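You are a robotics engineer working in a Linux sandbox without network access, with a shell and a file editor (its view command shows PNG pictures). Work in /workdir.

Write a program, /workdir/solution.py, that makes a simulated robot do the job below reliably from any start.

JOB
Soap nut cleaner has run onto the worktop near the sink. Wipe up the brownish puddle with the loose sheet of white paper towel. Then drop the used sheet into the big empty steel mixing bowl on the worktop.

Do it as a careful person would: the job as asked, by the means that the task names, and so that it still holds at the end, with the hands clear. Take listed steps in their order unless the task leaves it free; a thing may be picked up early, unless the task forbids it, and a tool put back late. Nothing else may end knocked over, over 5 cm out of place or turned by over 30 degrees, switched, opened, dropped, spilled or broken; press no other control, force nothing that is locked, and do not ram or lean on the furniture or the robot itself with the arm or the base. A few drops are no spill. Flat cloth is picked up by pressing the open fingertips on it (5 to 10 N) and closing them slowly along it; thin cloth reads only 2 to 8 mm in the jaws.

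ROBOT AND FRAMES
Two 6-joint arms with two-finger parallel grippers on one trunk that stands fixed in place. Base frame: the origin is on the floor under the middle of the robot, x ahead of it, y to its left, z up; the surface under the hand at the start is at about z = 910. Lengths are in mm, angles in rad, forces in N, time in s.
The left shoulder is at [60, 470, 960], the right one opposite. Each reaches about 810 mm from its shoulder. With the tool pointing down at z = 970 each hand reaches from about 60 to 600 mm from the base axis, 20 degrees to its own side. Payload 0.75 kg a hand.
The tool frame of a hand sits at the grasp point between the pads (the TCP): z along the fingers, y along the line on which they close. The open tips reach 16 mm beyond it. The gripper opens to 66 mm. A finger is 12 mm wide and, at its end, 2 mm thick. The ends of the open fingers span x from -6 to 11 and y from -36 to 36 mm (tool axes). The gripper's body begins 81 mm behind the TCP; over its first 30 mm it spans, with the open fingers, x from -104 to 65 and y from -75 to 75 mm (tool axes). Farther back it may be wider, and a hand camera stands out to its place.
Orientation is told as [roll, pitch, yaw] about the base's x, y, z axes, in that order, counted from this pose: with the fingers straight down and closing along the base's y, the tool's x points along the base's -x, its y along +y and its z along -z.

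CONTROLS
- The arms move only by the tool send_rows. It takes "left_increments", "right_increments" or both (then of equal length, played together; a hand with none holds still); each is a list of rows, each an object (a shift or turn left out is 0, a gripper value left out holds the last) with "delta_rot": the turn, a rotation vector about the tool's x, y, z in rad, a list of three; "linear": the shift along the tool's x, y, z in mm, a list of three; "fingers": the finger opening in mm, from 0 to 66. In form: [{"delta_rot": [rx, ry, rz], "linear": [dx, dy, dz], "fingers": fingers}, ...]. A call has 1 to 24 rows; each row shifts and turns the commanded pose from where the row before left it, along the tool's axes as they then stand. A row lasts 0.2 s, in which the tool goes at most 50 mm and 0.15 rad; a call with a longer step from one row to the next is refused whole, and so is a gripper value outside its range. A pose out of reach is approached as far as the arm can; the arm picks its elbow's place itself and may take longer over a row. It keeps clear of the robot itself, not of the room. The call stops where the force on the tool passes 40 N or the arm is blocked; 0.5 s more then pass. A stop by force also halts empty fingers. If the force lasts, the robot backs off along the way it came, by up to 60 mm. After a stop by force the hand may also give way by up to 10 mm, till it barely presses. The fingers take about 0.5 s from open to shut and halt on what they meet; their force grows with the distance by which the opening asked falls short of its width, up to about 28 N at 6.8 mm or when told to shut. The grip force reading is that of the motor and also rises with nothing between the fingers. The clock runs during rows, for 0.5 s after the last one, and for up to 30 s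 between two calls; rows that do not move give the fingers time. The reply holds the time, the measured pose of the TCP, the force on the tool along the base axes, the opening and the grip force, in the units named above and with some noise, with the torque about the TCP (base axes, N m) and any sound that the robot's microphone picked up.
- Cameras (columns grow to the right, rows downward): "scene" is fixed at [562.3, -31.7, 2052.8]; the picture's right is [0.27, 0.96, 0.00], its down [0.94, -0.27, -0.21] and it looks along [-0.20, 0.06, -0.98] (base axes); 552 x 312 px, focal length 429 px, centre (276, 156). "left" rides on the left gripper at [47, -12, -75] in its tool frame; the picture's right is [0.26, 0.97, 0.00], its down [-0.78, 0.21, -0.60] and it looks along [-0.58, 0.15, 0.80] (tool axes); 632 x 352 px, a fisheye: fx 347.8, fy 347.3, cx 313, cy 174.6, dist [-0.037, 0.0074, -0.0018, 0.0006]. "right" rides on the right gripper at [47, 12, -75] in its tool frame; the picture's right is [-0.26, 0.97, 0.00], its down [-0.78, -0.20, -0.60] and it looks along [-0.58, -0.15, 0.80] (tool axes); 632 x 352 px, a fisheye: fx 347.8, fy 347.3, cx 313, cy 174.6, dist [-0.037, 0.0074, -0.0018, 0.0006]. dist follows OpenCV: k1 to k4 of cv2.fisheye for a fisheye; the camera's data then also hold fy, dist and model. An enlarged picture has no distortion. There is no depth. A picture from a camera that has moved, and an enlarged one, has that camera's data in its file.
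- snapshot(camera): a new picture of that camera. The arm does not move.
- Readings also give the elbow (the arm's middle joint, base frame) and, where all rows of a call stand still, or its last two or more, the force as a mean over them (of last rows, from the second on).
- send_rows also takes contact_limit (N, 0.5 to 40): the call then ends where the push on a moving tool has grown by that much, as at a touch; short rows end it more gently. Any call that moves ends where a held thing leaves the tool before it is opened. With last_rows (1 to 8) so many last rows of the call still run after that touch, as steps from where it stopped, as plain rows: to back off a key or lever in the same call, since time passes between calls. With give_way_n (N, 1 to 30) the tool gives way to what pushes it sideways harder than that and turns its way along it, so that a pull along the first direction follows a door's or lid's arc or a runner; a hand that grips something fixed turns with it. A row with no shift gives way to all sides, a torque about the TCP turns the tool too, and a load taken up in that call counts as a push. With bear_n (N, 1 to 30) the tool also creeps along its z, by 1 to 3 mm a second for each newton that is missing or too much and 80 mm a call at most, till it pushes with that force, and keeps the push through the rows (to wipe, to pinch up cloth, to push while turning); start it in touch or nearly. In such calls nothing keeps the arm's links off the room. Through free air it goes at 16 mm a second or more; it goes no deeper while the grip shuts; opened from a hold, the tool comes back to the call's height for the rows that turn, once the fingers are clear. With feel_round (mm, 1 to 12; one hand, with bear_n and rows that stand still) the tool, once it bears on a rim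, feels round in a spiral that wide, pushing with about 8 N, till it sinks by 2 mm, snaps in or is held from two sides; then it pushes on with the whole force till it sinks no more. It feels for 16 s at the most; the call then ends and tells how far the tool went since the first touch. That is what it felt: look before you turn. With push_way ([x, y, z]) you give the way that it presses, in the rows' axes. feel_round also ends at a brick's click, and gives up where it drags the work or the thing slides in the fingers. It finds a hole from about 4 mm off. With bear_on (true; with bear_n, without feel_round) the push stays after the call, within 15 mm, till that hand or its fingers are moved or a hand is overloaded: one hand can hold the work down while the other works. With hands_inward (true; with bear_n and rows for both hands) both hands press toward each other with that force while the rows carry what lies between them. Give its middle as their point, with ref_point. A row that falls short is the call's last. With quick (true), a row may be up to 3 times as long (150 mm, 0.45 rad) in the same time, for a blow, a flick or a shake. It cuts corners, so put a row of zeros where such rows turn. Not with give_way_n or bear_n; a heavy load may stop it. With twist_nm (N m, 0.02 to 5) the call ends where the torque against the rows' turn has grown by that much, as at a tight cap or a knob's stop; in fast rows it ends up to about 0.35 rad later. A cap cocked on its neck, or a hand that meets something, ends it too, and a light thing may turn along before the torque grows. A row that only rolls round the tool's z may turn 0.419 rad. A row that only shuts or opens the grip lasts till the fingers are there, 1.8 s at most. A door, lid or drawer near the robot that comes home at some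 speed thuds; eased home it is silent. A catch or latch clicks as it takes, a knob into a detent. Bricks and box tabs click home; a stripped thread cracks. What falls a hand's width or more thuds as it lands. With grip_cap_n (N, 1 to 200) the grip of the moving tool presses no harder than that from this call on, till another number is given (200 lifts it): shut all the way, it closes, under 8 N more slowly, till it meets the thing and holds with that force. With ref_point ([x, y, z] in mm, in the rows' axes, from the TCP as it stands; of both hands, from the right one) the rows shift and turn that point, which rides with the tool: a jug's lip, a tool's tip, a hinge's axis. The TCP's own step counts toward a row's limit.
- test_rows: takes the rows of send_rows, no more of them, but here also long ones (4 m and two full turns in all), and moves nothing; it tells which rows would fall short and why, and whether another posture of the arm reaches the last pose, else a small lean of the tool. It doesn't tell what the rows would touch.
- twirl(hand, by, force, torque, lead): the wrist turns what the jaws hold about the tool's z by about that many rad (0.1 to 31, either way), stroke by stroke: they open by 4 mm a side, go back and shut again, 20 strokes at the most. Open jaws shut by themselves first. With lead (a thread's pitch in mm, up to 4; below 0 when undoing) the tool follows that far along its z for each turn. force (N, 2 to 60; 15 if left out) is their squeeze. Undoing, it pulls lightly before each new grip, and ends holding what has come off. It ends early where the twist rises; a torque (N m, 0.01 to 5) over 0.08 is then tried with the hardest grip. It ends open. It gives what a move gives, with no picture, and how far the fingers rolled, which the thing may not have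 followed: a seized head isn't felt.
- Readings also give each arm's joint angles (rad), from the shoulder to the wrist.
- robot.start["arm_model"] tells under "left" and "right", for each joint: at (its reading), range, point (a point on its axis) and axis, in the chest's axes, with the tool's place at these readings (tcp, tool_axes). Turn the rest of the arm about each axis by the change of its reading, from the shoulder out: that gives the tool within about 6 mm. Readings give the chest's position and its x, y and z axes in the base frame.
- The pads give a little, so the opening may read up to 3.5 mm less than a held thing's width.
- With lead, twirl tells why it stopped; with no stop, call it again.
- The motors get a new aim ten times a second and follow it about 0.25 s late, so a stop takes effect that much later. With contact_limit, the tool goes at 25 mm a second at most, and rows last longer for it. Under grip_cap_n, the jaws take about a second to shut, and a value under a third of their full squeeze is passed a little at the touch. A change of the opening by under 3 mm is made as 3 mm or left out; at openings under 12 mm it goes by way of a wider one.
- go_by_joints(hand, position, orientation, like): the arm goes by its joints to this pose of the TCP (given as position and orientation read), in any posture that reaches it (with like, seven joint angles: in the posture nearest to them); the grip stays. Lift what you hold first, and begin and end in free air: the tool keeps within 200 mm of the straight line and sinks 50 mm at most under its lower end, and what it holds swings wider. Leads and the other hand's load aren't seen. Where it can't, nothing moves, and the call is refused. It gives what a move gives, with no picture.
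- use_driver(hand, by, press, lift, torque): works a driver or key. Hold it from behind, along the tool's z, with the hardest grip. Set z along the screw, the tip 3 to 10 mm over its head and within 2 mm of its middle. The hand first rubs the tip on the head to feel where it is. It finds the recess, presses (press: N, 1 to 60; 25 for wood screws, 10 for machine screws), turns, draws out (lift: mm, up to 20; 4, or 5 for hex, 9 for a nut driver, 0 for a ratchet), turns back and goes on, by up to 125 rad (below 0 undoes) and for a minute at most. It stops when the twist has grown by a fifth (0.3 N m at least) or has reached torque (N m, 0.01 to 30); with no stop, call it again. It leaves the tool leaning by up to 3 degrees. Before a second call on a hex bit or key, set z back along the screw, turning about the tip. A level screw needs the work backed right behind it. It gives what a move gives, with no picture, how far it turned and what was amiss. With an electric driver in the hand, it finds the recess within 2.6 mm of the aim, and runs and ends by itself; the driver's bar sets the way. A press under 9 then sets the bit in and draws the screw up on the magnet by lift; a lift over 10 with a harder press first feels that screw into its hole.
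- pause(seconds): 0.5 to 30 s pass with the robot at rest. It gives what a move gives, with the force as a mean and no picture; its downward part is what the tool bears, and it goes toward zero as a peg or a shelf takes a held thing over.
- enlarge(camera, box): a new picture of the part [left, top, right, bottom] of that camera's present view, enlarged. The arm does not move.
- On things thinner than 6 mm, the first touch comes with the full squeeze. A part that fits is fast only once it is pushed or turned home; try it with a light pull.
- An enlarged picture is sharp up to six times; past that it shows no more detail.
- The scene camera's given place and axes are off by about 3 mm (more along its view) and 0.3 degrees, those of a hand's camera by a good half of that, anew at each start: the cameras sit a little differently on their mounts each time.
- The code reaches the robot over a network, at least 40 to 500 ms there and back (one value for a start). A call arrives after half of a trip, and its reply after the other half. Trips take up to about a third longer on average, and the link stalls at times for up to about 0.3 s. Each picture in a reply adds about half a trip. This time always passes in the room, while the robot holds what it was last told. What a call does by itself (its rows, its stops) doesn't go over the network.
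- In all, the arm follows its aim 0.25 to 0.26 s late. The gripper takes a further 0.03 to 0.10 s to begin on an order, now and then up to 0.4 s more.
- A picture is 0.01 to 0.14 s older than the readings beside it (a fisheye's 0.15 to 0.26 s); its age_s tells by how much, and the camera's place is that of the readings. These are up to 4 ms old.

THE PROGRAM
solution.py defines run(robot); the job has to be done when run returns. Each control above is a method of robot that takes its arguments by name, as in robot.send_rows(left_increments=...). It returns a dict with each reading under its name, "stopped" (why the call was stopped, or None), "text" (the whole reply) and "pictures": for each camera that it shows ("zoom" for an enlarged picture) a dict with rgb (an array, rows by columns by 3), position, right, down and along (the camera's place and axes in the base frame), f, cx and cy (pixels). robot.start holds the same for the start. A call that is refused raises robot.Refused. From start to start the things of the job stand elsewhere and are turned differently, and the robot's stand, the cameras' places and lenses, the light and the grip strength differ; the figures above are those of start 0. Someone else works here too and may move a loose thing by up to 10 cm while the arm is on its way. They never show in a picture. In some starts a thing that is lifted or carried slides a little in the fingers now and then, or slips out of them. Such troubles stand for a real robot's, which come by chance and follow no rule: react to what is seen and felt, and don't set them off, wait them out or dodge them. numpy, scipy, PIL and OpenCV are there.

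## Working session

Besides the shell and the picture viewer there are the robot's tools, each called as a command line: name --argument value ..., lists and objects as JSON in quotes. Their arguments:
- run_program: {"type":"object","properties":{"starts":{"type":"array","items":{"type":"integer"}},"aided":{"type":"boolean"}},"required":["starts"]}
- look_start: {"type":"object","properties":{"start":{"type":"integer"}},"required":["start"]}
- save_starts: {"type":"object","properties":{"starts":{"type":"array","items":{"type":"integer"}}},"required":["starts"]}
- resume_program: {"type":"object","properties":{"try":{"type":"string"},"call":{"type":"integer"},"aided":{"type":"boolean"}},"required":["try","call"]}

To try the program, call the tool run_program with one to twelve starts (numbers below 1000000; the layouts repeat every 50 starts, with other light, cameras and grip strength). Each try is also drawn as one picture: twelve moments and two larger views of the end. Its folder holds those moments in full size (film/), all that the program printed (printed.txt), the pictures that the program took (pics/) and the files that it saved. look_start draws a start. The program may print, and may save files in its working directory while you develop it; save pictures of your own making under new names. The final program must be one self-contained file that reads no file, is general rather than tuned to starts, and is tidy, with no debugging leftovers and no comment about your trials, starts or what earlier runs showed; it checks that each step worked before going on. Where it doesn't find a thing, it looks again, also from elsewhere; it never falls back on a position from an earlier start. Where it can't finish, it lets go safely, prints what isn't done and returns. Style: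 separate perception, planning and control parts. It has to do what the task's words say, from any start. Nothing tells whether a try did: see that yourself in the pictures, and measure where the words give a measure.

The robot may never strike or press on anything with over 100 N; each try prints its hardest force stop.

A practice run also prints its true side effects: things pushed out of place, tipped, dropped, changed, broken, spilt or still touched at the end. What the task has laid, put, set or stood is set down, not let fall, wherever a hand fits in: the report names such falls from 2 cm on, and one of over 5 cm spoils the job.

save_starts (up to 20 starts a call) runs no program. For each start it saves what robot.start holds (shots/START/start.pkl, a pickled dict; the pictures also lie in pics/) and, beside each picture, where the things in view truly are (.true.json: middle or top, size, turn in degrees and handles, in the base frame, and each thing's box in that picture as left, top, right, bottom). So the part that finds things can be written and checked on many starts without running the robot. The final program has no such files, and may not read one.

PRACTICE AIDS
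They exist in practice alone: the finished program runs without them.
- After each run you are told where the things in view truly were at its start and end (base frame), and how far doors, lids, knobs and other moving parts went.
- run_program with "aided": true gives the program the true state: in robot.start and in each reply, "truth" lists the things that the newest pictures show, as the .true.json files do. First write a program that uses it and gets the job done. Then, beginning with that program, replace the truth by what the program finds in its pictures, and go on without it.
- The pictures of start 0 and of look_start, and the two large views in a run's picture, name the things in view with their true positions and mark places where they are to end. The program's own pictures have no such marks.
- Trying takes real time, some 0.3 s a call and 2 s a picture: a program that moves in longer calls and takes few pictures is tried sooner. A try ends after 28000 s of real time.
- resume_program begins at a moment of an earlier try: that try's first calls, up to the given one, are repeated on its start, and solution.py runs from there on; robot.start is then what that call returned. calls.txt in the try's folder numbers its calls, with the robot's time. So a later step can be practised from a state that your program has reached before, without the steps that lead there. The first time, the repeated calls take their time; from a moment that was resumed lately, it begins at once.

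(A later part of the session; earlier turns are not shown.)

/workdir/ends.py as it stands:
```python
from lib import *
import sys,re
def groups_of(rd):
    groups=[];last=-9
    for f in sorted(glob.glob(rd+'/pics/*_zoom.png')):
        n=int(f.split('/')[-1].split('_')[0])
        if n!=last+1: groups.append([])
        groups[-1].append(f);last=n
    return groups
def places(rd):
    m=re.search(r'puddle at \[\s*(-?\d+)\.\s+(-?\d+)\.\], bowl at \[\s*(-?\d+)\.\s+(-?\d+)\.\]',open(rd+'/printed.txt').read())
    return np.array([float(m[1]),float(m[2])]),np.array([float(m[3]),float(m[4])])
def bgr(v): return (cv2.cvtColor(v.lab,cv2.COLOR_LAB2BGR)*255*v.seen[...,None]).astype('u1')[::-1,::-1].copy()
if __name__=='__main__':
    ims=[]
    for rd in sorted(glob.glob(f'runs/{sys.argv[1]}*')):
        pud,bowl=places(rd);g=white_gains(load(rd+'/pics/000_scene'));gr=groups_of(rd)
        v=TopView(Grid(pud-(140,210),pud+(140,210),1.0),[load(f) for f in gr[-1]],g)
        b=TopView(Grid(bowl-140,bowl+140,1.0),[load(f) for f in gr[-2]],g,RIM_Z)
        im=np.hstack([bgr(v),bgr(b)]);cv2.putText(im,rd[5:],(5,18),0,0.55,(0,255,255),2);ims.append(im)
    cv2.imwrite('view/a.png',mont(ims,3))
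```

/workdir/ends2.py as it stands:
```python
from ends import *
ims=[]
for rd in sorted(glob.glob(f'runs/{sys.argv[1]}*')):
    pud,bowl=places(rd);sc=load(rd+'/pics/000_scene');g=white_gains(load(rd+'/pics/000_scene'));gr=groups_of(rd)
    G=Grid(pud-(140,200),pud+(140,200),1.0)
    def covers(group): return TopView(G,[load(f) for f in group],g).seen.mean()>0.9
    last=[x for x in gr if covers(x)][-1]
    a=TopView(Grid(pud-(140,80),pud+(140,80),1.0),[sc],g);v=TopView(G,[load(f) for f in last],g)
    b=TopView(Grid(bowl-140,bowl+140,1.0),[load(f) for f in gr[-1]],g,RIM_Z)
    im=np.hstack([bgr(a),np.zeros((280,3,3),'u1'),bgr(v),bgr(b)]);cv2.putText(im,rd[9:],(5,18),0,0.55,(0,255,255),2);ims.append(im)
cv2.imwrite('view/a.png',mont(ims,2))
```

View /workdir/view/a.png

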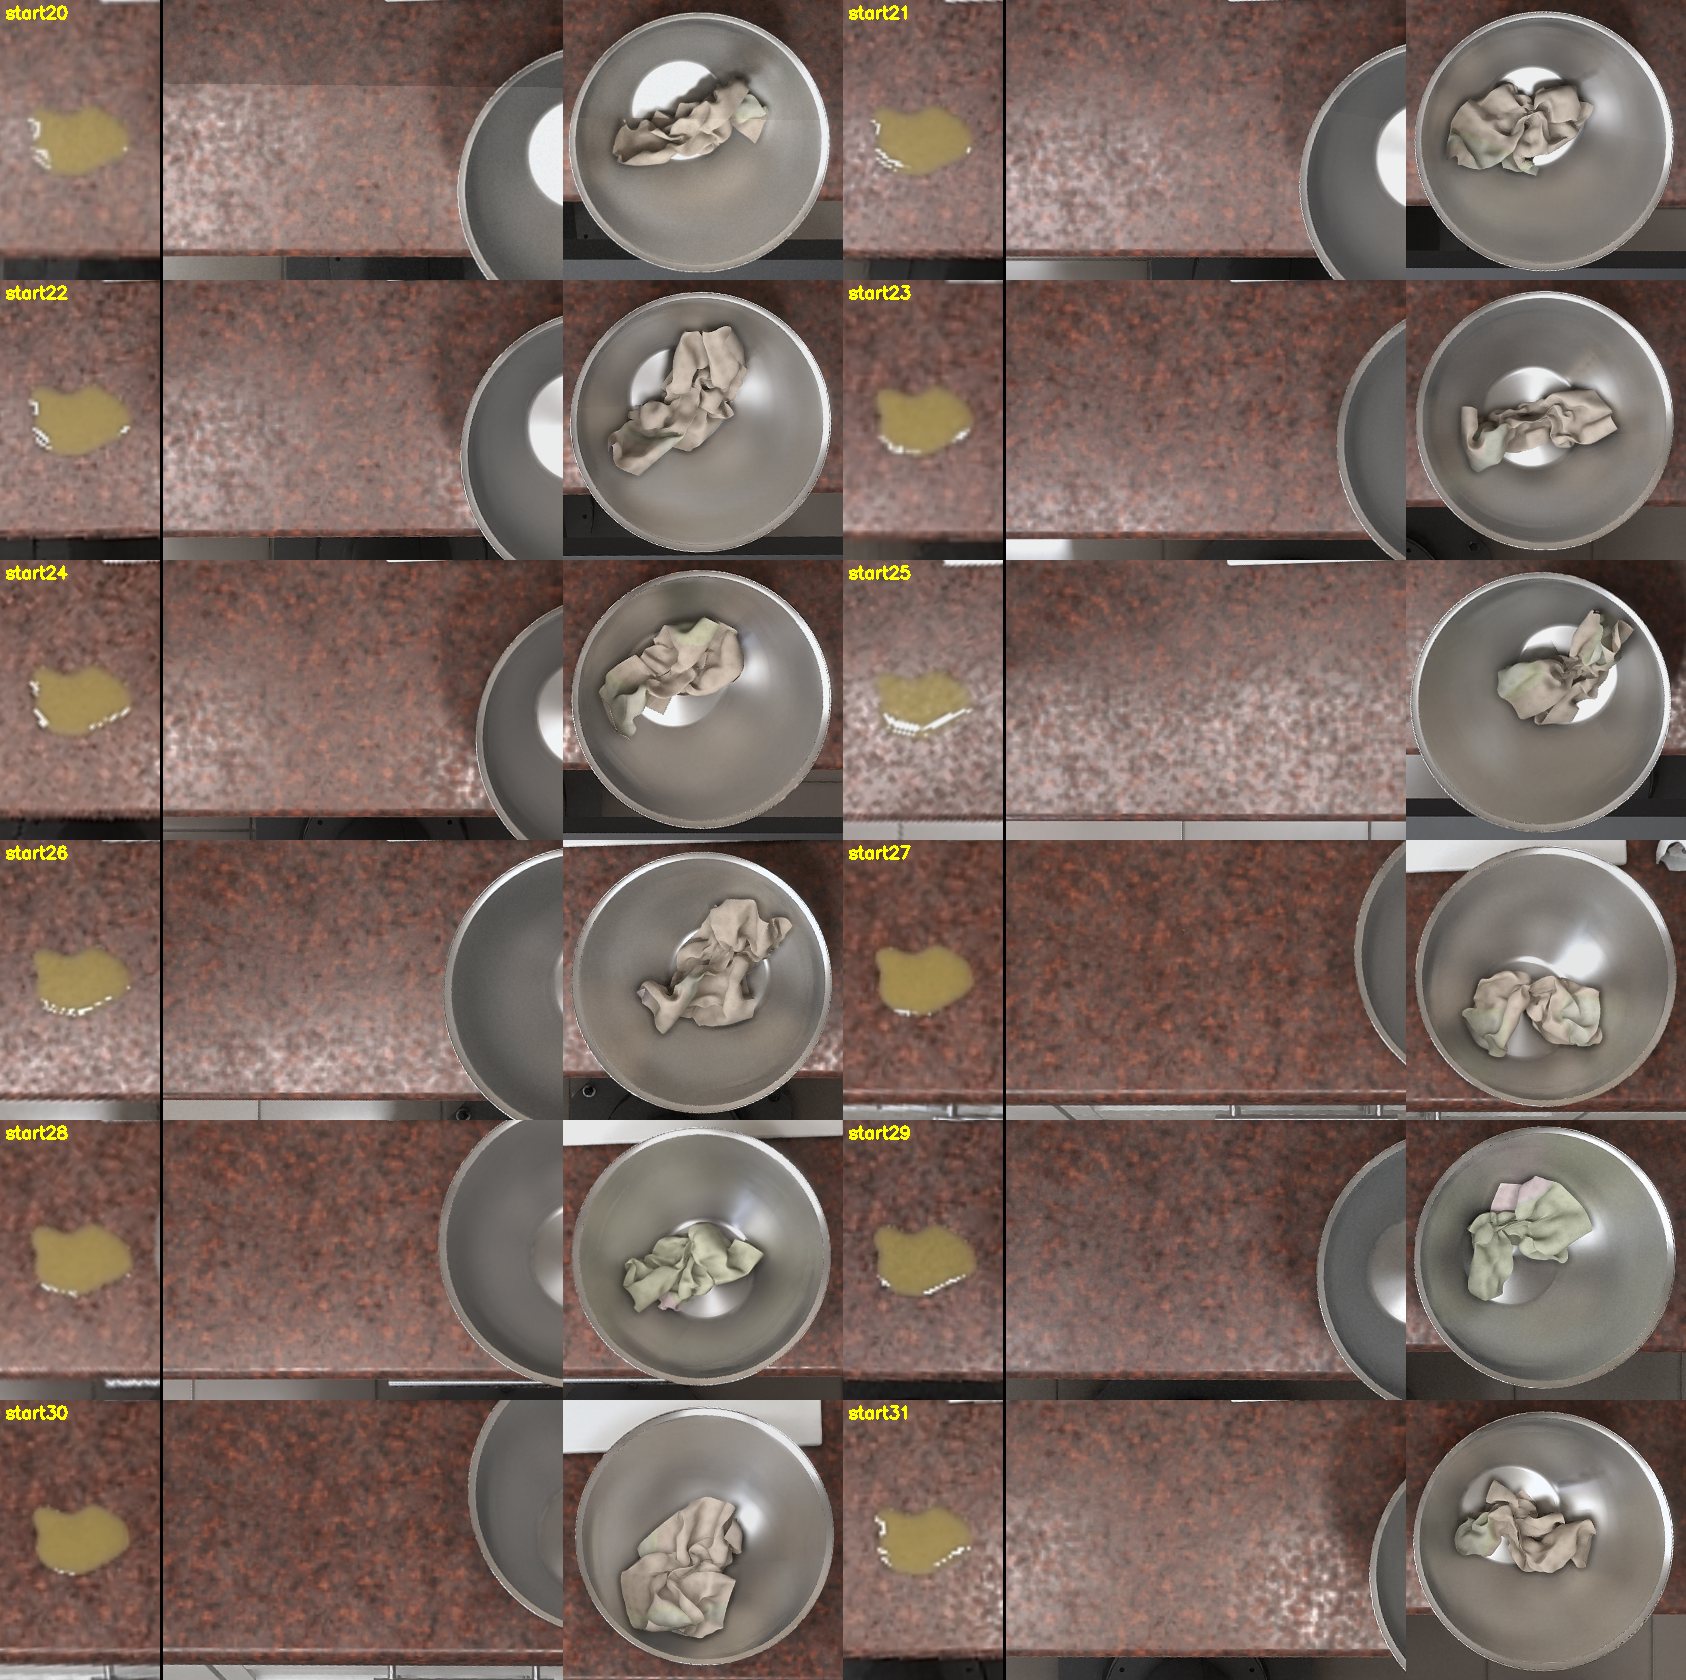

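run_program --starts '[32,33,34,35,36,37,38,39,40,41,42,43]'

```text
start 32: the program ran to its end; ended at 143 s after 67 calls; force stops 0; side effects: none; picture: runs/019_start32/film.png
truly, at the start (base frame, mm): paper towel middle [605.0, 234.0, 914.0], its own corners [[485.0, 334.0, 910.0], [497.0, 123.0, 914.0], [722.0, 134.0, 911.0], [709.0, 353.0, 910.0]], 96% lying open; steel mixing bowl middle [320.0, -207.0, 972.0], turned 177.0 degrees; soap nut middle [541.0, -615.0, 923.0], turned -90.0 degrees; soap nut middle [553.0, -602.0, 923.0], turned -90.0 degrees; blender foot middle [574.0, -343.0, 941.0], turned -90.0 degrees; soap nut middle [561.0, -623.0, 923.0], turned -90.0 degrees; soap nut middle [575.0, -600.0, 923.0], turned -90.0 degrees; soap nut middle [551.0, -641.0, 922.0], turned -90.0 degrees; soap nut dish middle [580.0, -610.0, 925.0], turned -90.0 degrees; soap nut middle [586.0, -613.0, 923.0], turned -90.0 degrees; soap nut middle [603.0, -591.0, 923.0], turned -90.0 degrees; soap nut middle [576.0, -648.0, 922.0], turned -90.0 degrees; soap nut middle [591.0, -634.0, 923.0], turned -90.0 degrees; soap nut middle [626.0, -598.0, 923.0], turned -90.0 degrees
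truly, at the end (base frame, mm): paper towel middle [339.0, -205.0, 934.0], its own corners [[286.0, -138.0, 982.0], [288.0, -231.0, 918.0], [392.0, -256.0, 959.0], [373.0, -184.0, 925.0]], 25% lying open; steel mixing bowl middle [320.0, -207.0, 972.0], turned 177.0 degrees; soap nut middle [541.0, -615.0, 923.0], turned -90.0 degrees; soap nut middle [553.0, -602.0, 923.0], turned -90.0 degrees; blender foot middle [574.0, -343.0, 941.0], turned -90.0 degrees; soap nut middle [561.0, -623.0, 923.0], turned -90.0 degrees; soap nut middle [575.0, -600.0, 923.0], turned -90.0 degrees; soap nut middle [551.0, -641.0, 922.0], turned -90.0 degrees; soap nut dish middle [580.0, -610.0, 925.0], turned -90.0 degrees; soap nut middle [586.0, -613.0, 923.0], turned -90.0 degrees; soap nut middle [603.0, -591.0, 923.0], turned -90.0 degrees; soap nut middle [576.0, -648.0, 922.0], turned -90.0 degrees; soap nut middle [591.0, -634.0, 923.0], turned -90.0 degrees; soap nut middle [626.0, -598.0, 923.0], turned -90.0 degrees
truly, parts that move: whipping disc turns from 0 (shut) to 360 (open) degrees: -0 at the start, -0 to -0 on the way, -0 at the end; spray bottle trigger turns from 0 (shut) to 20 (open) degrees: -0 at the start, -0 to -0 on the way, -0 at the end; top drawer slides from 0 (shut) to 635 (open) mm: 0 at the start, 0 to 0 on the way, 0 at the end
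puddle at [345. 106.], bowl at [ 324. -202.]
pinching the sheet at [612. 244.] with the left hand
after 1 passes, 88 mm2 of liquid are left
after 2 passes, 0 mm2 of liquid are left
paper in the bowl: 10774 mm2, on its rim: False, on the worktop: False
done: the worktop is dry and the sheet lies in the steel bowl

start 33: the program ran to its end; ended at 140 s after 67 calls; force stops 0; side effects: none; picture: runs/019_start33/film.png
truly, at the start (base frame, mm): paper towel middle [655.0, 184.0, 914.0], its own corners [[535.0, 284.0, 910.0], [547.0, 73.0, 914.0], [772.0, 84.0, 911.0], [759.0, 303.0, 910.0]], 96% lying open; steel mixing bowl middle [375.0, -178.0, 972.0], turned 173.0 degrees; whipping disc middle [547.0, -393.0, 942.0], turned to -0.0 degrees (shut 0.0, open 360.0); blender foot middle [624.0, -393.0, 941.0], turned -90.0 degrees; soap nut middle [591.0, -665.0, 923.0], turned -90.0 degrees; soap nut middle [603.0, -652.0, 923.0], turned -90.0 degrees; soap nut middle [625.0, -650.0, 923.0], turned -90.0 degrees; soap nut middle [611.0, -673.0, 923.0], turned -90.0 degrees; soap nut middle [601.0, -691.0, 922.0], turned -90.0 degrees
truly, at the end (base frame, mm): paper towel middle [395.0, -178.0, 930.0], its own corners [[334.0, -133.0, 921.0], [371.0, -186.0, 915.0], [401.0, -234.0, 921.0], [463.0, -164.0, 952.0]], 24% lying open; steel mixing bowl middle [375.0, -178.0, 972.0], turned 173.0 degrees; whipping disc middle [547.0, -393.0, 942.0], turned to -0.0 degrees (shut 0.0, open 360.0); blender foot middle [624.0, -393.0, 941.0], turned -90.0 degrees; soap nut middle [591.0, -665.0, 923.0], turned -90.0 degrees; soap nut middle [603.0, -652.0, 923.0], turned -90.0 degrees; soap nut middle [625.0, -650.0, 923.0], turned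 -90.0 degrees; soap nut middle [611.0, -673.0, 923.0], turned -90.0 degrees; soap nut middle [601.0, -691.0, 922.0], turned -90.0 degrees
truly, parts that move: whipping disc turns from 0 (shut) to 360 (open) degrees: -0 at the start, -0 to -0 on the way, -0 at the end; spray bottle trigger turns from 0 (shut) to 20 (open) degrees: -0 at the start, -0 to -0 on the way, -0 at the end; top drawer slides from 0 (shut) to 635 (open) mm: 0 at the start, 0 to 0 on the way, 0 at the end; second drawer slides from 0 (shut) to 635 (open) mm: 0 at the start, 0 to 0 on the way, 0 at the end
puddle at [398.  50.], bowl at [ 382. -176.]
pinching the sheet at [666. 188.] with the left hand
after 1 passes, 1070 mm2 of liquid are left
after 2 passes, 0 mm2 of liquid are left
paper in the bowl: 16168 mm2, on its rim: False, on the worktop: False
done: the worktop is dry and the sheet lies in the steel bowl

start 34: the program ran to its end; ended at 135 s after 71 calls; force stops 0; side effects: none; picture: runs/019_start34/film.png
truly, at the start (base frame, mm): paper towel middle [655.0, 234.0, 914.0], its own corners [[535.0, 334.0, 910.0], [547.0, 123.0, 914.0], [772.0, 134.0, 911.0], [759.0, 353.0, 910.0]], 96% lying open; steel mixing bowl middle [367.0, -187.0, 972.0], turned -179.0 degrees; whipping disc middle [547.0, -343.0, 942.0], turned to -0.0 degrees (shut 0.0, open 360.0); soap nut middle [591.0, -615.0, 923.0], turned -90.0 degrees; soap nut middle [603.0, -602.0, 923.0], turned -90.0 degrees; soap nut middle [611.0, -623.0, 923.0], turned -90.0 degrees; blender foot middle [624.0, -343.0, 941.0], turned -90.0 degrees; soap nut middle [601.0, -641.0, 922.0], turned -90.0 degrees; soap nut middle [625.0, -600.0, 923.0], turned -90.0 degrees; soap nut dish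 middle [630.0, -610.0, 925.0], turned -90.0 degrees; soap nut middle [636.0, -613.0, 923.0], turned -90.0 degrees; soap nut middle [653.0, -591.0, 923.0], turned -90.0 degrees; soap nut middle [626.0, -648.0, 922.0], turned -90.0 degrees; soap nut middle [641.0, -634.0, 923.0], turned -90.0 degrees
truly, at the end (base frame, mm): paper towel middle [375.0, -194.0, 930.0], its own corners [[402.0, -131.0, 925.0], [306.0, -166.0, 923.0], [430.0, -261.0, 965.0], [432.0, -219.0, 932.0]], 21% lying open; steel mixing bowl middle [367.0, -187.0, 972.0], turned -179.0 degrees; whipping disc middle [547.0, -343.0, 942.0], turned to -0.0 degrees (shut 0.0, open 360.0); soap nut middle [591.0, -615.0, 923.0], turned -90.0 degrees; soap nut middle [603.0, -602.0, 923.0], turned -90.0 degrees; soap nut middle [611.0, -623.0, 923.0], turned -90.0 degrees; blender foot middle [624.0, -343.0, 941.0], turned -90.0 degrees; soap nut middle [601.0, -641.0, 922.0], turned -90.0 degrees; soap nut middle [625.0, -600.0, 923.0], turned -90.0 degrees; soap nut dish middle [630.0, -610.0, 925.0], turned -90.0 degrees; soap nut middle [636.0, -613.0, 923.0], turned -90.0 degrees; soap nut middle [653.0, -591.0, 923.0], turned -90.0 degrees; soap nut middle [626.0, -648.0, 922.0], turned -90.0 degrees; soap nut middle [641.0, -634.0, 923.0], turned -90.0 degrees
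truly, parts that move: whipping disc turns from 0 (shut) to 360 (open) degrees: -0 at the start, -0 to -0 on the way, -0 at the end; spray bottle trigger turns from 0 (shut) to 20 (open) degrees: -0 at the start, -0 to -0 on the way, -0 at the end; top drawer slides from 0 (shut) to 635 (open) mm: 0 at the start, 0 to 0 on the way, 0 at the end; second drawer slides from 0 (shut) to 635 (open) mm: 0 at the start, 0 to 0 on the way, 0 at the end
puddle at [394.  97.], bowl at [ 372. -190.]
pinching the sheet at [660. 232.] with the left hand
after 1 passes, 373 mm2 of liquid are left
after 2 passes, 0 mm2 of liquid are left
paper in the bowl: 10778 mm2, on its rim: False, on the worktop: False
done: the worktop is dry and the sheet lies in the steel bowl

start 35: the program ran to its end; ended at 157 s after 64 calls; force stops 0; side effects: none; picture: runs/019_start35/film.png
truly, at the start (base frame, mm): paper towel middle [655.0, 284.0, 914.0], its own corners [[535.0, 384.0, 910.0], [547.0, 173.0, 914.0], [772.0, 184.0, 911.0], [759.0, 403.0, 910.0]], 96% lying open; steel mixing bowl middle [378.0, -201.0, 972.0], turned -179.0 degrees; soap nut middle [591.0, -565.0, 923.0], turned -90.0 degrees; soap nut middle [603.0, -552.0, 923.0], turned -90.0 degrees; soap nut middle [601.0, -591.0, 922.0], turned -90.0 degrees; soap nut middle [611.0, -573.0, 923.0], turned -90.0 degrees; soap nut middle [625.0, -550.0, 923.0], turned -90.0 degrees; soap nut dish middle [630.0, -560.0, 925.0], turned -90.0 degrees; soap nut middle [636.0, -563.0, 923.0], turned -90.0 degrees; soap nut middle [626.0, -598.0, 922.0], turned -90.0 degrees; soap nut middle [641.0, -584.0, 923.0], turned -90.0 degrees; soap nut middle [653.0, -541.0, 923.0], turned -90.0 degrees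; blender foot middle [624.0, -293.0, 941.0], turned -90.0 degrees; soap nut middle [676.0, -548.0, 923.0], turned -90.0 degrees
truly, at the end (base frame, mm): paper towel middle [374.0, -216.0, 939.0], its own corners [[378.0, -134.0, 933.0], [334.0, -188.0, 926.0], [423.0, -267.0, 940.0], [427.0, -205.0, 914.0]], 20% lying open; steel mixing bowl middle [378.0, -201.0, 972.0], turned -179.0 degrees; soap nut middle [591.0, -565.0, 923.0], turned -90.0 degrees; soap nut middle [603.0, -552.0, 923.0], turned -90.0 degrees; soap nut middle [601.0, -591.0, 922.0], turned -90.0 degrees; soap nut middle [611.0, -573.0, 923.0], turned -90.0 degrees; soap nut middle [625.0, -550.0, 923.0], turned -90.0 degrees; soap nut dish middle [630.0, -560.0, 925.0], turned -90.0 degrees; soap nut middle [636.0, -563.0, 923.0], turned -90.0 degrees; soap nut middle [626.0, -598.0, 922.0], turned -90.0 degrees; soap nut middle [641.0, -584.0, 923.0], turned -90.0 degrees; soap nut middle [653.0, -541.0, 923.0], turned -90.0 degrees; blender foot middle [624.0, -293.0, 941.0], turned -90.0 degrees
truly, parts that move: whipping disc turns from 0 (shut) to 360 (open) degrees: -0 at the start, -0 to -0 on the way, -0 at the end; spray bottle trigger turns from 0 (shut) to 20 (open) degrees: -0 at the start, -0 to -0 on the way, -0 at the end; top drawer slides from 0 (shut) to 635 (open) mm: 0 at the start, 0 to 0 on the way, 0 at the end; second drawer slides from 0 (shut) to 635 (open) mm: 0 at the start, 0 to 0 on the way, 0 at the end
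puddle at [397. 150.], bowl at [ 384. -200.]
pinching the sheet at [664. 288.] with the left hand
after 1 passes, 664 mm2 of liquid are left
after 2 passes, 0 mm2 of liquid are left
paper in the bowl: 21249 mm2, on its rim: False, on the worktop: False
done: the worktop is dry and the sheet lies in the steel bowl

start 36: the program ran to its end; ended at 160 s after 87 calls; force stops 0; side effects: none; picture: runs/019_start36/film.png
truly, at the start (base frame, mm): paper towel middle [655.0, 284.0, 914.0], its own corners [[535.0, 384.0, 910.0], [547.0, 173.0, 914.0], [772.0, 184.0, 911.0], [759.0, 403.0, 910.0]], 96% lying open; steel mixing bowl middle [372.0, -183.0, 972.0], turned -91.0 degrees; soap nut middle [591.0, -565.0, 923.0], turned -90.0 degrees; soap nut middle [603.0, -552.0, 923.0], turned -90.0 degrees; soap nut middle [601.0, -591.0, 922.0], turned -90.0 degrees; soap nut middle [611.0, -573.0, 923.0], turned -90.0 degrees; soap nut middle [625.0, -550.0, 923.0], turned -90.0 degrees; soap nut dish middle [630.0, -560.0, 925.0], turned -90.0 degrees; soap nut middle [636.0, -563.0, 923.0], turned -90.0 degrees; soap nut middle [626.0, -598.0, 922.0], turned -90.0 degrees; soap nut middle [641.0, -584.0, 923.0], turned -90.0 degrees; soap nut middle [653.0, -541.0, 923.0], turned -90.0 degrees; blender foot middle [624.0, -293.0, 941.0], turned -90.0 degrees; soap nut middle [676.0, -548.0, 923.0], turned -90.0 degrees
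truly, at the end (base frame, mm): paper towel middle [385.0, -191.0, 932.0], its own corners [[308.0, -143.0, 943.0], [336.0, -180.0, 918.0], [444.0, -227.0, 944.0], [432.0, -181.0, 920.0]], 21% lying open; steel mixing bowl middle [372.0, -183.0, 972.0], turned -91.0 degrees; soap nut middle [591.0, -565.0, 923.0], turned -90.0 degrees; soap nut middle [603.0, -552.0, 923.0], turned -90.0 degrees; soap nut middle [601.0, -591.0, 922.0], turned -90.0 degrees; soap nut middle [611.0, -573.0, 923.0], turned -90.0 degrees; soap nut middle [625.0, -550.0, 923.0], turned -90.0 degrees; soap nut dish middle [630.0, -560.0, 925.0], turned -90.0 degrees; soap nut middle [636.0, -563.0, 923.0], turned -90.0 degrees; soap nut middle [626.0, -598.0, 922.0], turned -90.0 degrees; soap nut middle [641.0, -584.0, 923.0], turned -90.0 degrees; soap nut middle [653.0, -541.0, 923.0], turned -90.0 degrees; blender foot middle [624.0, -293.0, 941.0], turned -90.0 degrees; soap nut middle [676.0, -548.0, 923.0], turned -90.0 degrees
truly, parts that move: spray bottle trigger turns from 0 (shut) to 20 (open) degrees: -0 at the start, -0 to -0 on the way, -0 at the end; top drawer slides from 0 (shut) to 635 (open) mm: 0 at the start, 0 to 0 on the way, 0 at the end; second drawer slides from 0 (shut) to 635 (open) mm: 0 at the start, 0 to 0 on the way, 0 at the end
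puddle at [398. 149.], bowl at [ 372. -184.]
pinching the sheet at [652. 288.] with the left hand
after 1 passes, 1391 mm2 of liquid are left
after 2 passes, 113 mm2 of liquid are left
after 3 passes, 0 mm2 of liquid are left
paper in the bowl: 8871 mm2, on its rim: False, on the worktop: False
done: the worktop is dry and the sheet lies in the steel bowl

start 37: the program ran to its end; ended at 135 s after 71 calls; force stops 0; side effects: none; picture: runs/019_start37/film.png
truly, at the start (base frame, mm): paper towel middle [605.0, 234.0, 914.0], its own corners [[485.0, 334.0, 910.0], [497.0, 123.0, 914.0], [722.0, 134.0, 911.0], [709.0, 353.0, 910.0]], 96% lying open; steel mixing bowl middle [327.0, -118.0, 972.0], turned -177.0 degrees; whipping disc middle [497.0, -343.0, 942.0], turned to -0.0 degrees (shut 0.0, open 360.0); soap nut middle [541.0, -615.0, 923.0], turned -90.0 degrees; soap nut middle [553.0, -602.0, 923.0], turned -90.0 degrees; blender foot middle [574.0, -343.0, 941.0], turned -90.0 degrees; soap nut middle [561.0, -623.0, 923.0], turned -90.0 degrees; soap nut middle [575.0, -600.0, 923.0], turned -90.0 degrees; soap nut middle [551.0, -641.0, 922.0], turned -90.0 degrees; soap nut dish middle [580.0, -610.0, 925.0], turned -90.0 degrees; soap nut middle [586.0, -613.0, 923.0], turned -90.0 degrees; soap nut middle [603.0, -591.0, 923.0], turned -90.0 degrees; soap nut middle [576.0, -648.0, 922.0], turned -90.0 degrees; soap nut middle [591.0, -634.0, 923.0], turned -90.0 degrees; soap nut middle [626.0, -598.0, 923.0], turned -90.0 degrees
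truly, at the end (base frame, mm): paper towel middle [306.0, -103.0, 937.0], its own corners [[269.0, -23.0, 986.0], [271.0, -94.0, 930.0], [331.0, -177.0, 919.0], [310.0, -97.0, 914.0]], 22% lying open; steel mixing bowl middle [327.0, -118.0, 972.0], turned -177.0 degrees; whipping disc middle [497.0, -343.0, 942.0], turned to -0.0 degrees (shut 0.0, open 360.0); soap nut middle [541.0, -615.0, 923.0], turned -90.0 degrees; soap nut middle [553.0, -602.0, 923.0], turned -90.0 degrees; blender foot middle [574.0, -343.0, 941.0], turned -90.0 degrees; soap nut middle [561.0, -623.0, 923.0], turned -90.0 degrees; soap nut middle [575.0, -600.0, 923.0], turned -90.0 degrees; soap nut middle [551.0, -641.0, 922.0], turned -90.0 degrees; soap nut dish middle [580.0, -610.0, 925.0], turned -90.0 degrees; soap nut middle [586.0, -613.0, 923.0], turned -90.0 degrees; soap nut middle [603.0, -591.0, 923.0], turned -90.0 degrees; soap nut middle [576.0, -648.0, 922.0], turned -90.0 degrees; soap nut middle [591.0, -634.0, 923.0], turned -90.0 degrees; soap nut middle [626.0, -598.0, 923.0], turned -90.0 degrees
truly, parts that move: whipping disc turns from 0 (shut) to 360 (open) degrees: -0 at the start, -0 to -0 on the way, -0 at the end; spray bottle trigger turns from 0 (shut) to 20 (open) degrees: -0 at the start, -0 to -0 on the way, -0 at the end; top drawer slides from 0 (shut) to 635 (open) mm: 0 at the start, 0 to 0 on the way, 0 at the end; second drawer slides from 0 (shut) to 635 (open) mm: 0 at the start, 0 to 0 on the way, 0 at the end
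puddle at [334. 101.], bowl at [ 316. -118.]
pinching the sheet at [602. 240.] with the left hand
after 1 passes, 1446 mm2 of liquid are left
after 2 passes, 0 mm2 of liquid are left
paper in the bowl: 9510 mm2, on its rim: False, on the worktop: False
done: the worktop is dry and the sheet lies in the steel bowl

start 38: the program ran to its end; ended at 171 s after 80 calls; force stops 0; side effects: none; picture: runs/019_start38/film.png
truly, at the start (base frame, mm): paper towel middle [605.0, 234.0, 914.0], its own corners [[485.0, 334.0, 910.0], [497.0, 123.0, 914.0], [722.0, 134.0, 911.0], [709.0, 353.0, 910.0]], 96% lying open; steel mixing bowl middle [328.0, -189.0, 972.0], turned -94.0 degrees; soap nut middle [541.0, -615.0, 923.0], turned -90.0 degrees; soap nut middle [553.0, -602.0, 923.0], turned -90.0 degrees; blender foot middle [574.0, -343.0, 941.0], turned -90.0 degrees; soap nut middle [561.0, -623.0, 923.0], turned -90.0 degrees; soap nut middle [575.0, -600.0, 923.0], turned -90.0 degrees; soap nut middle [551.0, -641.0, 922.0], turned -90.0 degrees; soap nut dish middle [580.0, -610.0, 925.0], turned -90.0 degrees; soap nut middle [586.0, -613.0, 923.0], turned -90.0 degrees; soap nut middle [603.0, -591.0, 923.0], turned -90.0 degrees; soap nut middle [576.0, -648.0, 922.0], turned -90.0 degrees; soap nut middle [591.0, -634.0, 923.0], turned -90.0 degrees; soap nut middle [626.0, -598.0, 923.0], turned -90.0 degrees
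truly, at the end (base frame, mm): paper towel middle [341.0, -186.0, 931.0], its own corners [[348.0, -103.0, 950.0], [284.0, -151.0, 920.0], [384.0, -244.0, 939.0], [388.0, -185.0, 919.0]], 21% lying open; steel mixing bowl middle [328.0, -189.0, 972.0], turned -94.0 degrees; soap nut middle [541.0, -615.0, 923.0], turned -90.0 degrees; soap nut middle [553.0, -602.0, 923.0], turned -90.0 degrees; blender foot middle [574.0, -343.0, 941.0], turned -90.0 degrees; soap nut middle [561.0, -623.0, 923.0], turned -90.0 degrees; soap nut middle [575.0, -600.0, 923.0], turned -90.0 degrees; soap nut middle [551.0, -641.0, 922.0], turned -90.0 degrees; soap nut dish middle [580.0, -610.0, 925.0], turned -90.0 degrees; soap nut middle [586.0, -613.0, 923.0], turned -90.0 degrees; soap nut middle [603.0, -591.0, 923.0], turned -90.0 degrees; soap nut middle [576.0, -648.0, 922.0], turned -90.0 degrees; soap nut middle [591.0, -634.0, 923.0], turned -90.0 degrees; soap nut middle [626.0, -598.0, 923.0], turned -90.0 degrees
truly, parts that move: whipping disc turns from 0 (shut) to 360 (open) degrees: -0 at the start, -0 to -0 on the way, -0 at the end; spray bottle trigger turns from 0 (shut) to 20 (open) degrees: -0 at the start, -0 to -0 on the way, -0 at the end
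puddle at [347. 103.], bowl at [ 334. -186.]
pinching the sheet at [612. 234.] with the left hand
after 1 passes, 1020 mm2 of liquid are left
after 2 passes, 33 mm2 of liquid are left
after 3 passes, 0 mm2 of liquid are left
paper in the bowl: 11246 mm2, on its rim: False, on the worktop: False
done: the worktop is dry and the sheet lies in the steel bowl

start 39: the program ran to its end; ended at 155 s after 82 calls; force stops 0; side effects: none; picture: runs/019_start39/film.png
truly, at the start (base frame, mm): paper towel middle [605.0, 234.0, 914.0], its own corners [[485.0, 334.0, 910.0], [497.0, 123.0, 914.0], [722.0, 134.0, 911.0], [709.0, 353.0, 910.0]], 96% lying open; steel mixing bowl middle [326.0, -186.0, 972.0], turned 0.0 degrees; whipping disc middle [497.0, -343.0, 942.0], turned to -0.0 degrees (shut 0.0, open 360.0); soap nut middle [541.0, -615.0, 923.0], turned -90.0 degrees; soap nut middle [553.0, -602.0, 923.0], turned -90.0 degrees; blender foot middle [574.0, -343.0, 941.0], turned -90.0 degrees; soap nut middle [561.0, -623.0, 923.0], turned -90.0 degrees; soap nut middle [575.0, -600.0, 923.0], turned -90.0 degrees; soap nut middle [551.0, -641.0, 922.0], turned -90.0 degrees; soap nut dish middle [580.0, -610.0, 925.0], turned -90.0 degrees; soap nut middle [586.0, -613.0, 923.0], turned -90.0 degrees; soap nut middle [603.0, -591.0, 923.0], turned -90.0 degrees; soap nut middle [576.0, -648.0, 922.0], turned -90.0 degrees; soap nut middle [591.0, -634.0, 923.0], turned -90.0 degrees; soap nut middle [626.0, -598.0, 923.0], turned -90.0 degrees
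truly, at the end (base frame, mm): paper towel middle [341.0, -192.0, 931.0], its own corners [[315.0, -132.0, 927.0], [291.0, -185.0, 918.0], [394.0, -254.0, 968.0], [400.0, -160.0, 938.0]], 25% lying open; steel mixing bowl middle [326.0, -186.0, 972.0], turned 0.0 degrees; whipping disc middle [497.0, -343.0, 942.0], turned to -0.0 degrees (shut 0.0, open 360.0); soap nut middle [541.0, -615.0, 923.0], turned -90.0 degrees; soap nut middle [553.0, -602.0, 923.0], turned -90.0 degrees; blender foot middle [574.0, -343.0, 941.0], turned -90.0 degrees; soap nut middle [561.0, -623.0, 923.0], turned -90.0 degrees; soap nut middle [575.0, -600.0, 923.0], turned -90.0 degrees; soap nut middle [551.0, -641.0, 922.0], turned -90.0 degrees; soap nut dish middle [580.0, -610.0, 925.0], turned -90.0 degrees; soap nut middle [586.0, -613.0, 923.0], turned -90.0 degrees; soap nut middle [603.0, -591.0, 923.0], turned -90.0 degrees; soap nut middle [576.0, -648.0, 922.0], turned -90.0 degrees; soap nut middle [591.0, -634.0, 923.0], turned -90.0 degrees; soap nut middle [626.0, -598.0, 923.0], turned -90.0 degrees
truly, parts that move: whipping disc turns from 0 (shut) to 360 (open) degrees: -0 at the start, -0 to -0 on the way, -0 at the end; spray bottle trigger turns from 0 (shut) to 20 (open) degrees: -0 at the start, -0 to -0 on the way, -0 at the end; top drawer slides from 0 (shut) to 635 (open) mm: 0 at the start, 0 to 0 on the way, 0 at the end; second drawer slides from 0 (shut) to 635 (open) mm: 0 at the start, 0 to 0 on the way, 0 at the end
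puddle at [344.  99.], bowl at [ 326. -184.]
pinching the sheet at [610. 236.] with the left hand
after 1 passes, 1094 mm2 of liquid are left
after 2 passes, 66 mm2 of liquid are left
after 3 passes, 0 mm2 of liquid are left
paper in the bowl: 23384 mm2, on its rim: False, on the worktop: False
done: the worktop is dry and the sheet lies in the steel bowl

start 40: the program ran to its end; ended at 143 s after 70 calls; force stops 0; side effects: none; picture: runs/019_start40/film.png
truly, at the start (base frame, mm): paper towel middle [605.0, 234.0, 914.0], its own corners [[485.0, 334.0, 910.0], [497.0, 123.0, 914.0], [722.0, 134.0, 911.0], [709.0, 353.0, 910.0]], 96% lying open; steel mixing bowl middle [321.0, -189.0, 972.0], turned -7.0 degrees; soap nut middle [541.0, -615.0, 923.0], turned -90.0 degrees; soap nut middle [553.0, -602.0, 923.0], turned -90.0 degrees; blender foot middle [574.0, -343.0, 941.0], turned -90.0 degrees; soap nut middle [561.0, -623.0, 923.0], turned -90.0 degrees; soap nut middle [575.0, -600.0, 923.0], turned -90.0 degrees; soap nut middle [551.0, -641.0, 922.0], turned -90.0 degrees; soap nut dish middle [580.0, -610.0, 925.0], turned -90.0 degrees; soap nut middle [586.0, -613.0, 923.0], turned -90.0 degrees; soap nut middle [603.0, -591.0, 923.0], turned -90.0 degrees; soap nut middle [576.0, -648.0, 922.0], turned -90.0 degrees; soap nut middle [591.0, -634.0, 923.0], turned -90.0 degrees; soap nut middle [626.0, -598.0, 923.0], turned -90.0 degrees
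truly, at the end (base frame, mm): paper towel middle [336.0, -198.0, 932.0], its own corners [[274.0, -127.0, 943.0], [266.0, -165.0, 919.0], [380.0, -273.0, 968.0], [376.0, -183.0, 930.0]], 21% lying open; steel mixing bowl middle [321.0, -189.0, 972.0], turned -7.0 degrees; soap nut middle [541.0, -615.0, 923.0], turned -90.0 degrees; soap nut middle [553.0, -602.0, 923.0], turned -90.0 degrees; blender foot middle [574.0, -343.0, 941.0], turned -90.0 degrees; soap nut middle [561.0, -623.0, 923.0], turned -90.0 degrees; soap nut middle [575.0, -600.0, 923.0], turned -90.0 degrees; soap nut middle [551.0, -641.0, 922.0], turned -90.0 degrees; soap nut dish middle [580.0, -610.0, 925.0], turned -90.0 degrees; soap nut middle [586.0, -613.0, 923.0], turned -90.0 degrees; soap nut middle [603.0, -591.0, 923.0], turned -90.0 degrees; soap nut middle [576.0, -648.0, 922.0], turned -90.0 degrees; soap nut middle [591.0, -634.0, 923.0], turned -90.0 degrees; soap nut middle [626.0, -598.0, 923.0], turned -90.0 degrees
truly, parts that move: spray bottle trigger turns from 0 (shut) to 20 (open) degrees: -0 at the start, -0 to -0 on the way, -0 at the end
puddle at [342.  96.], bowl at [ 324. -192.]
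pinching the sheet at [608. 234.] with the left hand
after 1 passes, 71 mm2 of liquid are left
after 2 passes, 0 mm2 of liquid are left
paper in the bowl: 8693 mm2, on its rim: False, on the worktop: False
done: the worktop is dry and the sheet lies in the steel bowl

start 41: the program ran to its end; ended at 132 s after 65 calls; force stops 0; side effects: none; picture: runs/019_start41/film.png
truly, at the start (base frame, mm): paper towel middle [655.0, 184.0, 914.0], its own corners [[535.0, 284.0, 910.0], [547.0, 73.0, 914.0], [772.0, 84.0, 911.0], [759.0, 303.0, 910.0]], 96% lying open; steel mixing bowl middle [375.0, -182.0, 972.0], turned -9.0 degrees; whipping disc middle [547.0, -393.0, 942.0], turned to -0.0 degrees (shut 0.0, open 360.0); blender foot middle [624.0, -393.0, 941.0], turned -90.0 degrees; soap nut middle [591.0, -665.0, 923.0], turned -90.0 degrees; soap nut middle [603.0, -652.0, 923.0], turned -90.0 degrees; soap nut middle [625.0, -650.0, 923.0], turned -90.0 degrees; soap nut middle [611.0, -673.0, 923.0], turned -90.0 degrees; soap nut middle [601.0, -691.0, 922.0], turned -90.0 degrees; soap nut dish middle [630.0, -660.0, 925.0], turned -90.0 degrees
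truly, at the end (base frame, mm): paper towel middle [361.0, -174.0, 931.0], its own corners [[346.0, -133.0, 991.0], [302.0, -175.0, 937.0], [398.0, -240.0, 921.0], [412.0, -147.0, 917.0]], 21% lying open; steel mixing bowl middle [375.0, -182.0, 972.0], turned -9.0 degrees; whipping disc middle [547.0, -393.0, 942.0], turned to -0.0 degrees (shut 0.0, open 360.0); blender foot middle [624.0, -393.0, 941.0], turned -90.0 degrees; soap nut middle [591.0, -665.0, 923.0], turned -90.0 degrees; soap nut middle [603.0, -652.0, 923.0], turned -90.0 degrees; soap nut middle [625.0, -650.0, 923.0], turned -90.0 degrees; soap nut middle [611.0, -673.0, 923.0], turned -90.0 degrees; soap nut middle [601.0, -691.0, 922.0], turned -90.0 degrees; soap nut dish middle [630.0, -660.0, 925.0], turned -90.0 degrees
truly, parts that move: whipping disc turns from 0 (shut) to 360 (open) degrees: -0 at the start, -0 to -0 on the way, -0 at the end; spray bottle trigger turns from 0 (shut) to 20 (open) degrees: -0 at the start, -0 to -0 on the way, -0 at the end; top drawer slides from 0 (shut) to 635 (open) mm: 0 at the start, 0 to 0 on the way, 0 at the end; second drawer slides from 0 (shut) to 635 (open) mm: 0 at the start, 0 to 0 on the way, 0 at the end
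puddle at [385.  50.], bowl at [ 370. -180.]
pinching the sheet at [648. 188.] with the left hand
after 1 passes, 660 mm2 of liquid are left
after 2 passes, 0 mm2 of liquid are left
paper in the bowl: 6950 mm2, on its rim: False, on the worktop: False
done: the worktop is dry and the sheet lies in the steel bowl

start 42: the program ran to its end; ended at 143 s after 73 calls; force stops 0; side effects: none; picture: runs/019_start42/film.png
truly, at the start (base frame, mm): paper towel middle [605.0, 234.0, 914.0], its own corners [[485.0, 334.0, 910.0], [497.0, 123.0, 914.0], [722.0, 134.0, 911.0], [709.0, 353.0, 910.0]], 96% lying open; steel mixing bowl middle [327.0, -206.0, 972.0], turned 85.0 degrees; whipping disc middle [497.0, -343.0, 942.0], turned to -0.0 degrees (shut 0.0, open 360.0); soap nut middle [541.0, -615.0, 923.0], turned -90.0 degrees; soap nut middle [553.0, -602.0, 923.0], turned -90.0 degrees; blender foot middle [574.0, -343.0, 941.0], turned -90.0 degrees; soap nut middle [561.0, -623.0, 923.0], turned -90.0 degrees; soap nut middle [575.0, -600.0, 923.0], turned -90.0 degrees; soap nut middle [551.0, -641.0, 922.0], turned -90.0 degrees; soap nut dish middle [580.0, -610.0, 925.0], turned -90.0 degrees; soap nut middle [586.0, -613.0, 923.0], turned -90.0 degrees; soap nut middle [603.0, -591.0, 923.0], turned -90.0 degrees; soap nut middle [576.0, -648.0, 922.0], turned -90.0 degrees; soap nut middle [591.0, -634.0, 923.0], turned -90.0 degrees; soap nut middle [626.0, -598.0, 923.0], turned -90.0 degrees
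truly, at the end (base frame, mm): paper towel middle [352.0, -207.0, 936.0], its own corners [[324.0, -166.0, 929.0], [292.0, -229.0, 927.0], [311.0, -290.0, 947.0], [397.0, -201.0, 929.0]], 23% lying open; steel mixing bowl middle [327.0, -206.0, 972.0], turned 84.0 degrees; whipping disc middle [497.0, -343.0, 942.0], turned to -0.0 degrees (shut 0.0, open 360.0); soap nut middle [541.0, -615.0, 923.0], turned -90.0 degrees; soap nut middle [553.0, -602.0, 923.0], turned -90.0 degrees; blender foot middle [574.0, -343.0, 941.0], turned -90.0 degrees; soap nut middle [561.0, -623.0, 923.0], turned -90.0 degrees; soap nut middle [575.0, -600.0, 923.0], turned -90.0 degrees; soap nut middle [551.0, -641.0, 922.0], turned -90.0 degrees; soap nut dish middle [580.0, -610.0, 925.0], turned -90.0 degrees; soap nut middle [586.0, -613.0, 923.0], turned -90.0 degrees; soap nut middle [603.0, -591.0, 923.0], turned -90.0 degrees; soap nut middle [576.0, -648.0, 922.0], turned -90.0 degrees; soap nut middle [591.0, -634.0, 923.0], turned -90.0 degrees; soap nut middle [626.0, -598.0, 923.0], turned -90.0 degrees
truly, parts that move: whipping disc turns from 0 (shut) to 360 (open) degrees: -0 at the start, -0 to -0 on the way, -0 at the end; spray bottle trigger turns from 0 (shut) to 20 (open) degrees: -0 at the start, -0 to -0 on the way, -0 at the end
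puddle at [349. 102.], bowl at [ 334. -204.]
pinching the sheet at [616. 238.] with the left hand
after 1 passes, 160 mm2 of liquid are left
after 2 passes, 0 mm2 of liquid are left
paper in the bowl: 12778 mm2, on its rim: False, on the worktop: False
done: the worktop is dry and the sheet lies in the steel bowl

start 43: the program ran to its end; ended at 127 s after 68 calls; force stops 0; side effects: none; picture: runs/019_start43/film.png
truly, at the start (base frame, mm): paper towel middle [655.0, 184.0, 914.0], its own corners [[535.0, 284.0, 910.0], [547.0, 73.0, 914.0], [772.0, 84.0, 911.0], [759.0, 303.0, 910.0]], 96% lying open; steel mixing bowl middle [369.0, -210.0, 972.0], turned -2.0 degrees; whipping disc middle [547.0, -393.0, 942.0], turned to -0.0 degrees (shut 0.0, open 360.0); blender foot middle [624.0, -393.0, 941.0], turned -90.0 degrees; soap nut middle [591.0, -665.0, 923.0], turned -90.0 degrees; soap nut middle [603.0, -652.0, 923.0], turned -90.0 degrees; soap nut middle [625.0, -650.0, 923.0], turned -90.0 degrees; soap nut middle [611.0, -673.0, 923.0], turned -90.0 degrees; soap nut middle [601.0, -691.0, 922.0], turned -90.0 degrees
truly, at the end (base frame, mm): paper towel middle [354.0, -220.0, 935.0], its own corners [[335.0, -161.0, 944.0], [311.0, -202.0, 923.0], [313.0, -284.0, 955.0], [387.0, -209.0, 914.0]], 20% lying open; steel mixing bowl middle [369.0, -210.0, 972.0], turned -2.0 degrees; whipping disc middle [547.0, -393.0, 942.0], turned to -0.0 degrees (shut 0.0, open 360.0); blender foot middle [624.0, -393.0, 941.0], turned -90.0 degrees; soap nut middle [591.0, -665.0, 923.0], turned -90.0 degrees; soap nut middle [603.0, -652.0, 923.0], turned -90.0 degrees; soap nut middle [625.0, -650.0, 923.0], turned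 -90.0 degrees; soap nut middle [611.0, -673.0, 923.0], turned -90.0 degrees; soap nut middle [601.0, -691.0, 922.0], turned -90.0 degrees
truly, parts that move: whipping disc turns from 0 (shut) to 360 (open) degrees: -0 at the start, -0 to -0 on the way, -0 at the end; spray bottle trigger turns from 0 (shut) to 20 (open) degrees: -0 at the start, -0 to -0 on the way, -0 at the end; top drawer slides from 0 (shut) to 635 (open) mm: 0 at the start, 0 to 0 on the way, 0 at the end; second drawer slides from 0 (shut) to 635 (open) mm: 0 at the start, 0 to 0 on the way, 0 at the end
puddle at [384.  53.], bowl at [ 364. -206.]
pinching the sheet at [650. 190.] with the left hand
after 1 passes, 497 mm2 of liquid are left
after 2 passes, 0 mm2 of liquid are left
paper in the bowl: 12352 mm2, on its rim: False, on the worktop: False
done: the worktop is dry and the sheet lies in the steel bowl
```

```bash
cd /workdir && python3 ends2.py 019 && md5sum solution.py && grep -n "#" solution.py; grep -nE "^(import|from) " solution.py
```

```text
aa9ad758b0b162d563291ee9a19b9f9f  solution.py
29:# ---------------------------------------------------------------- perception
313:# ------------------------------------------------------------------ planning
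496:# ------------------------------------------------------------------- control
628:# ----------------------------------------------------------------------- job
647:    # Looking
745:    # Moving
774:    # Steps
7:from dataclasses import dataclass
8:from itertools import product
10:import cv2
11:import numpy as np
12:from scipy.spatial.transform import Rotation
```

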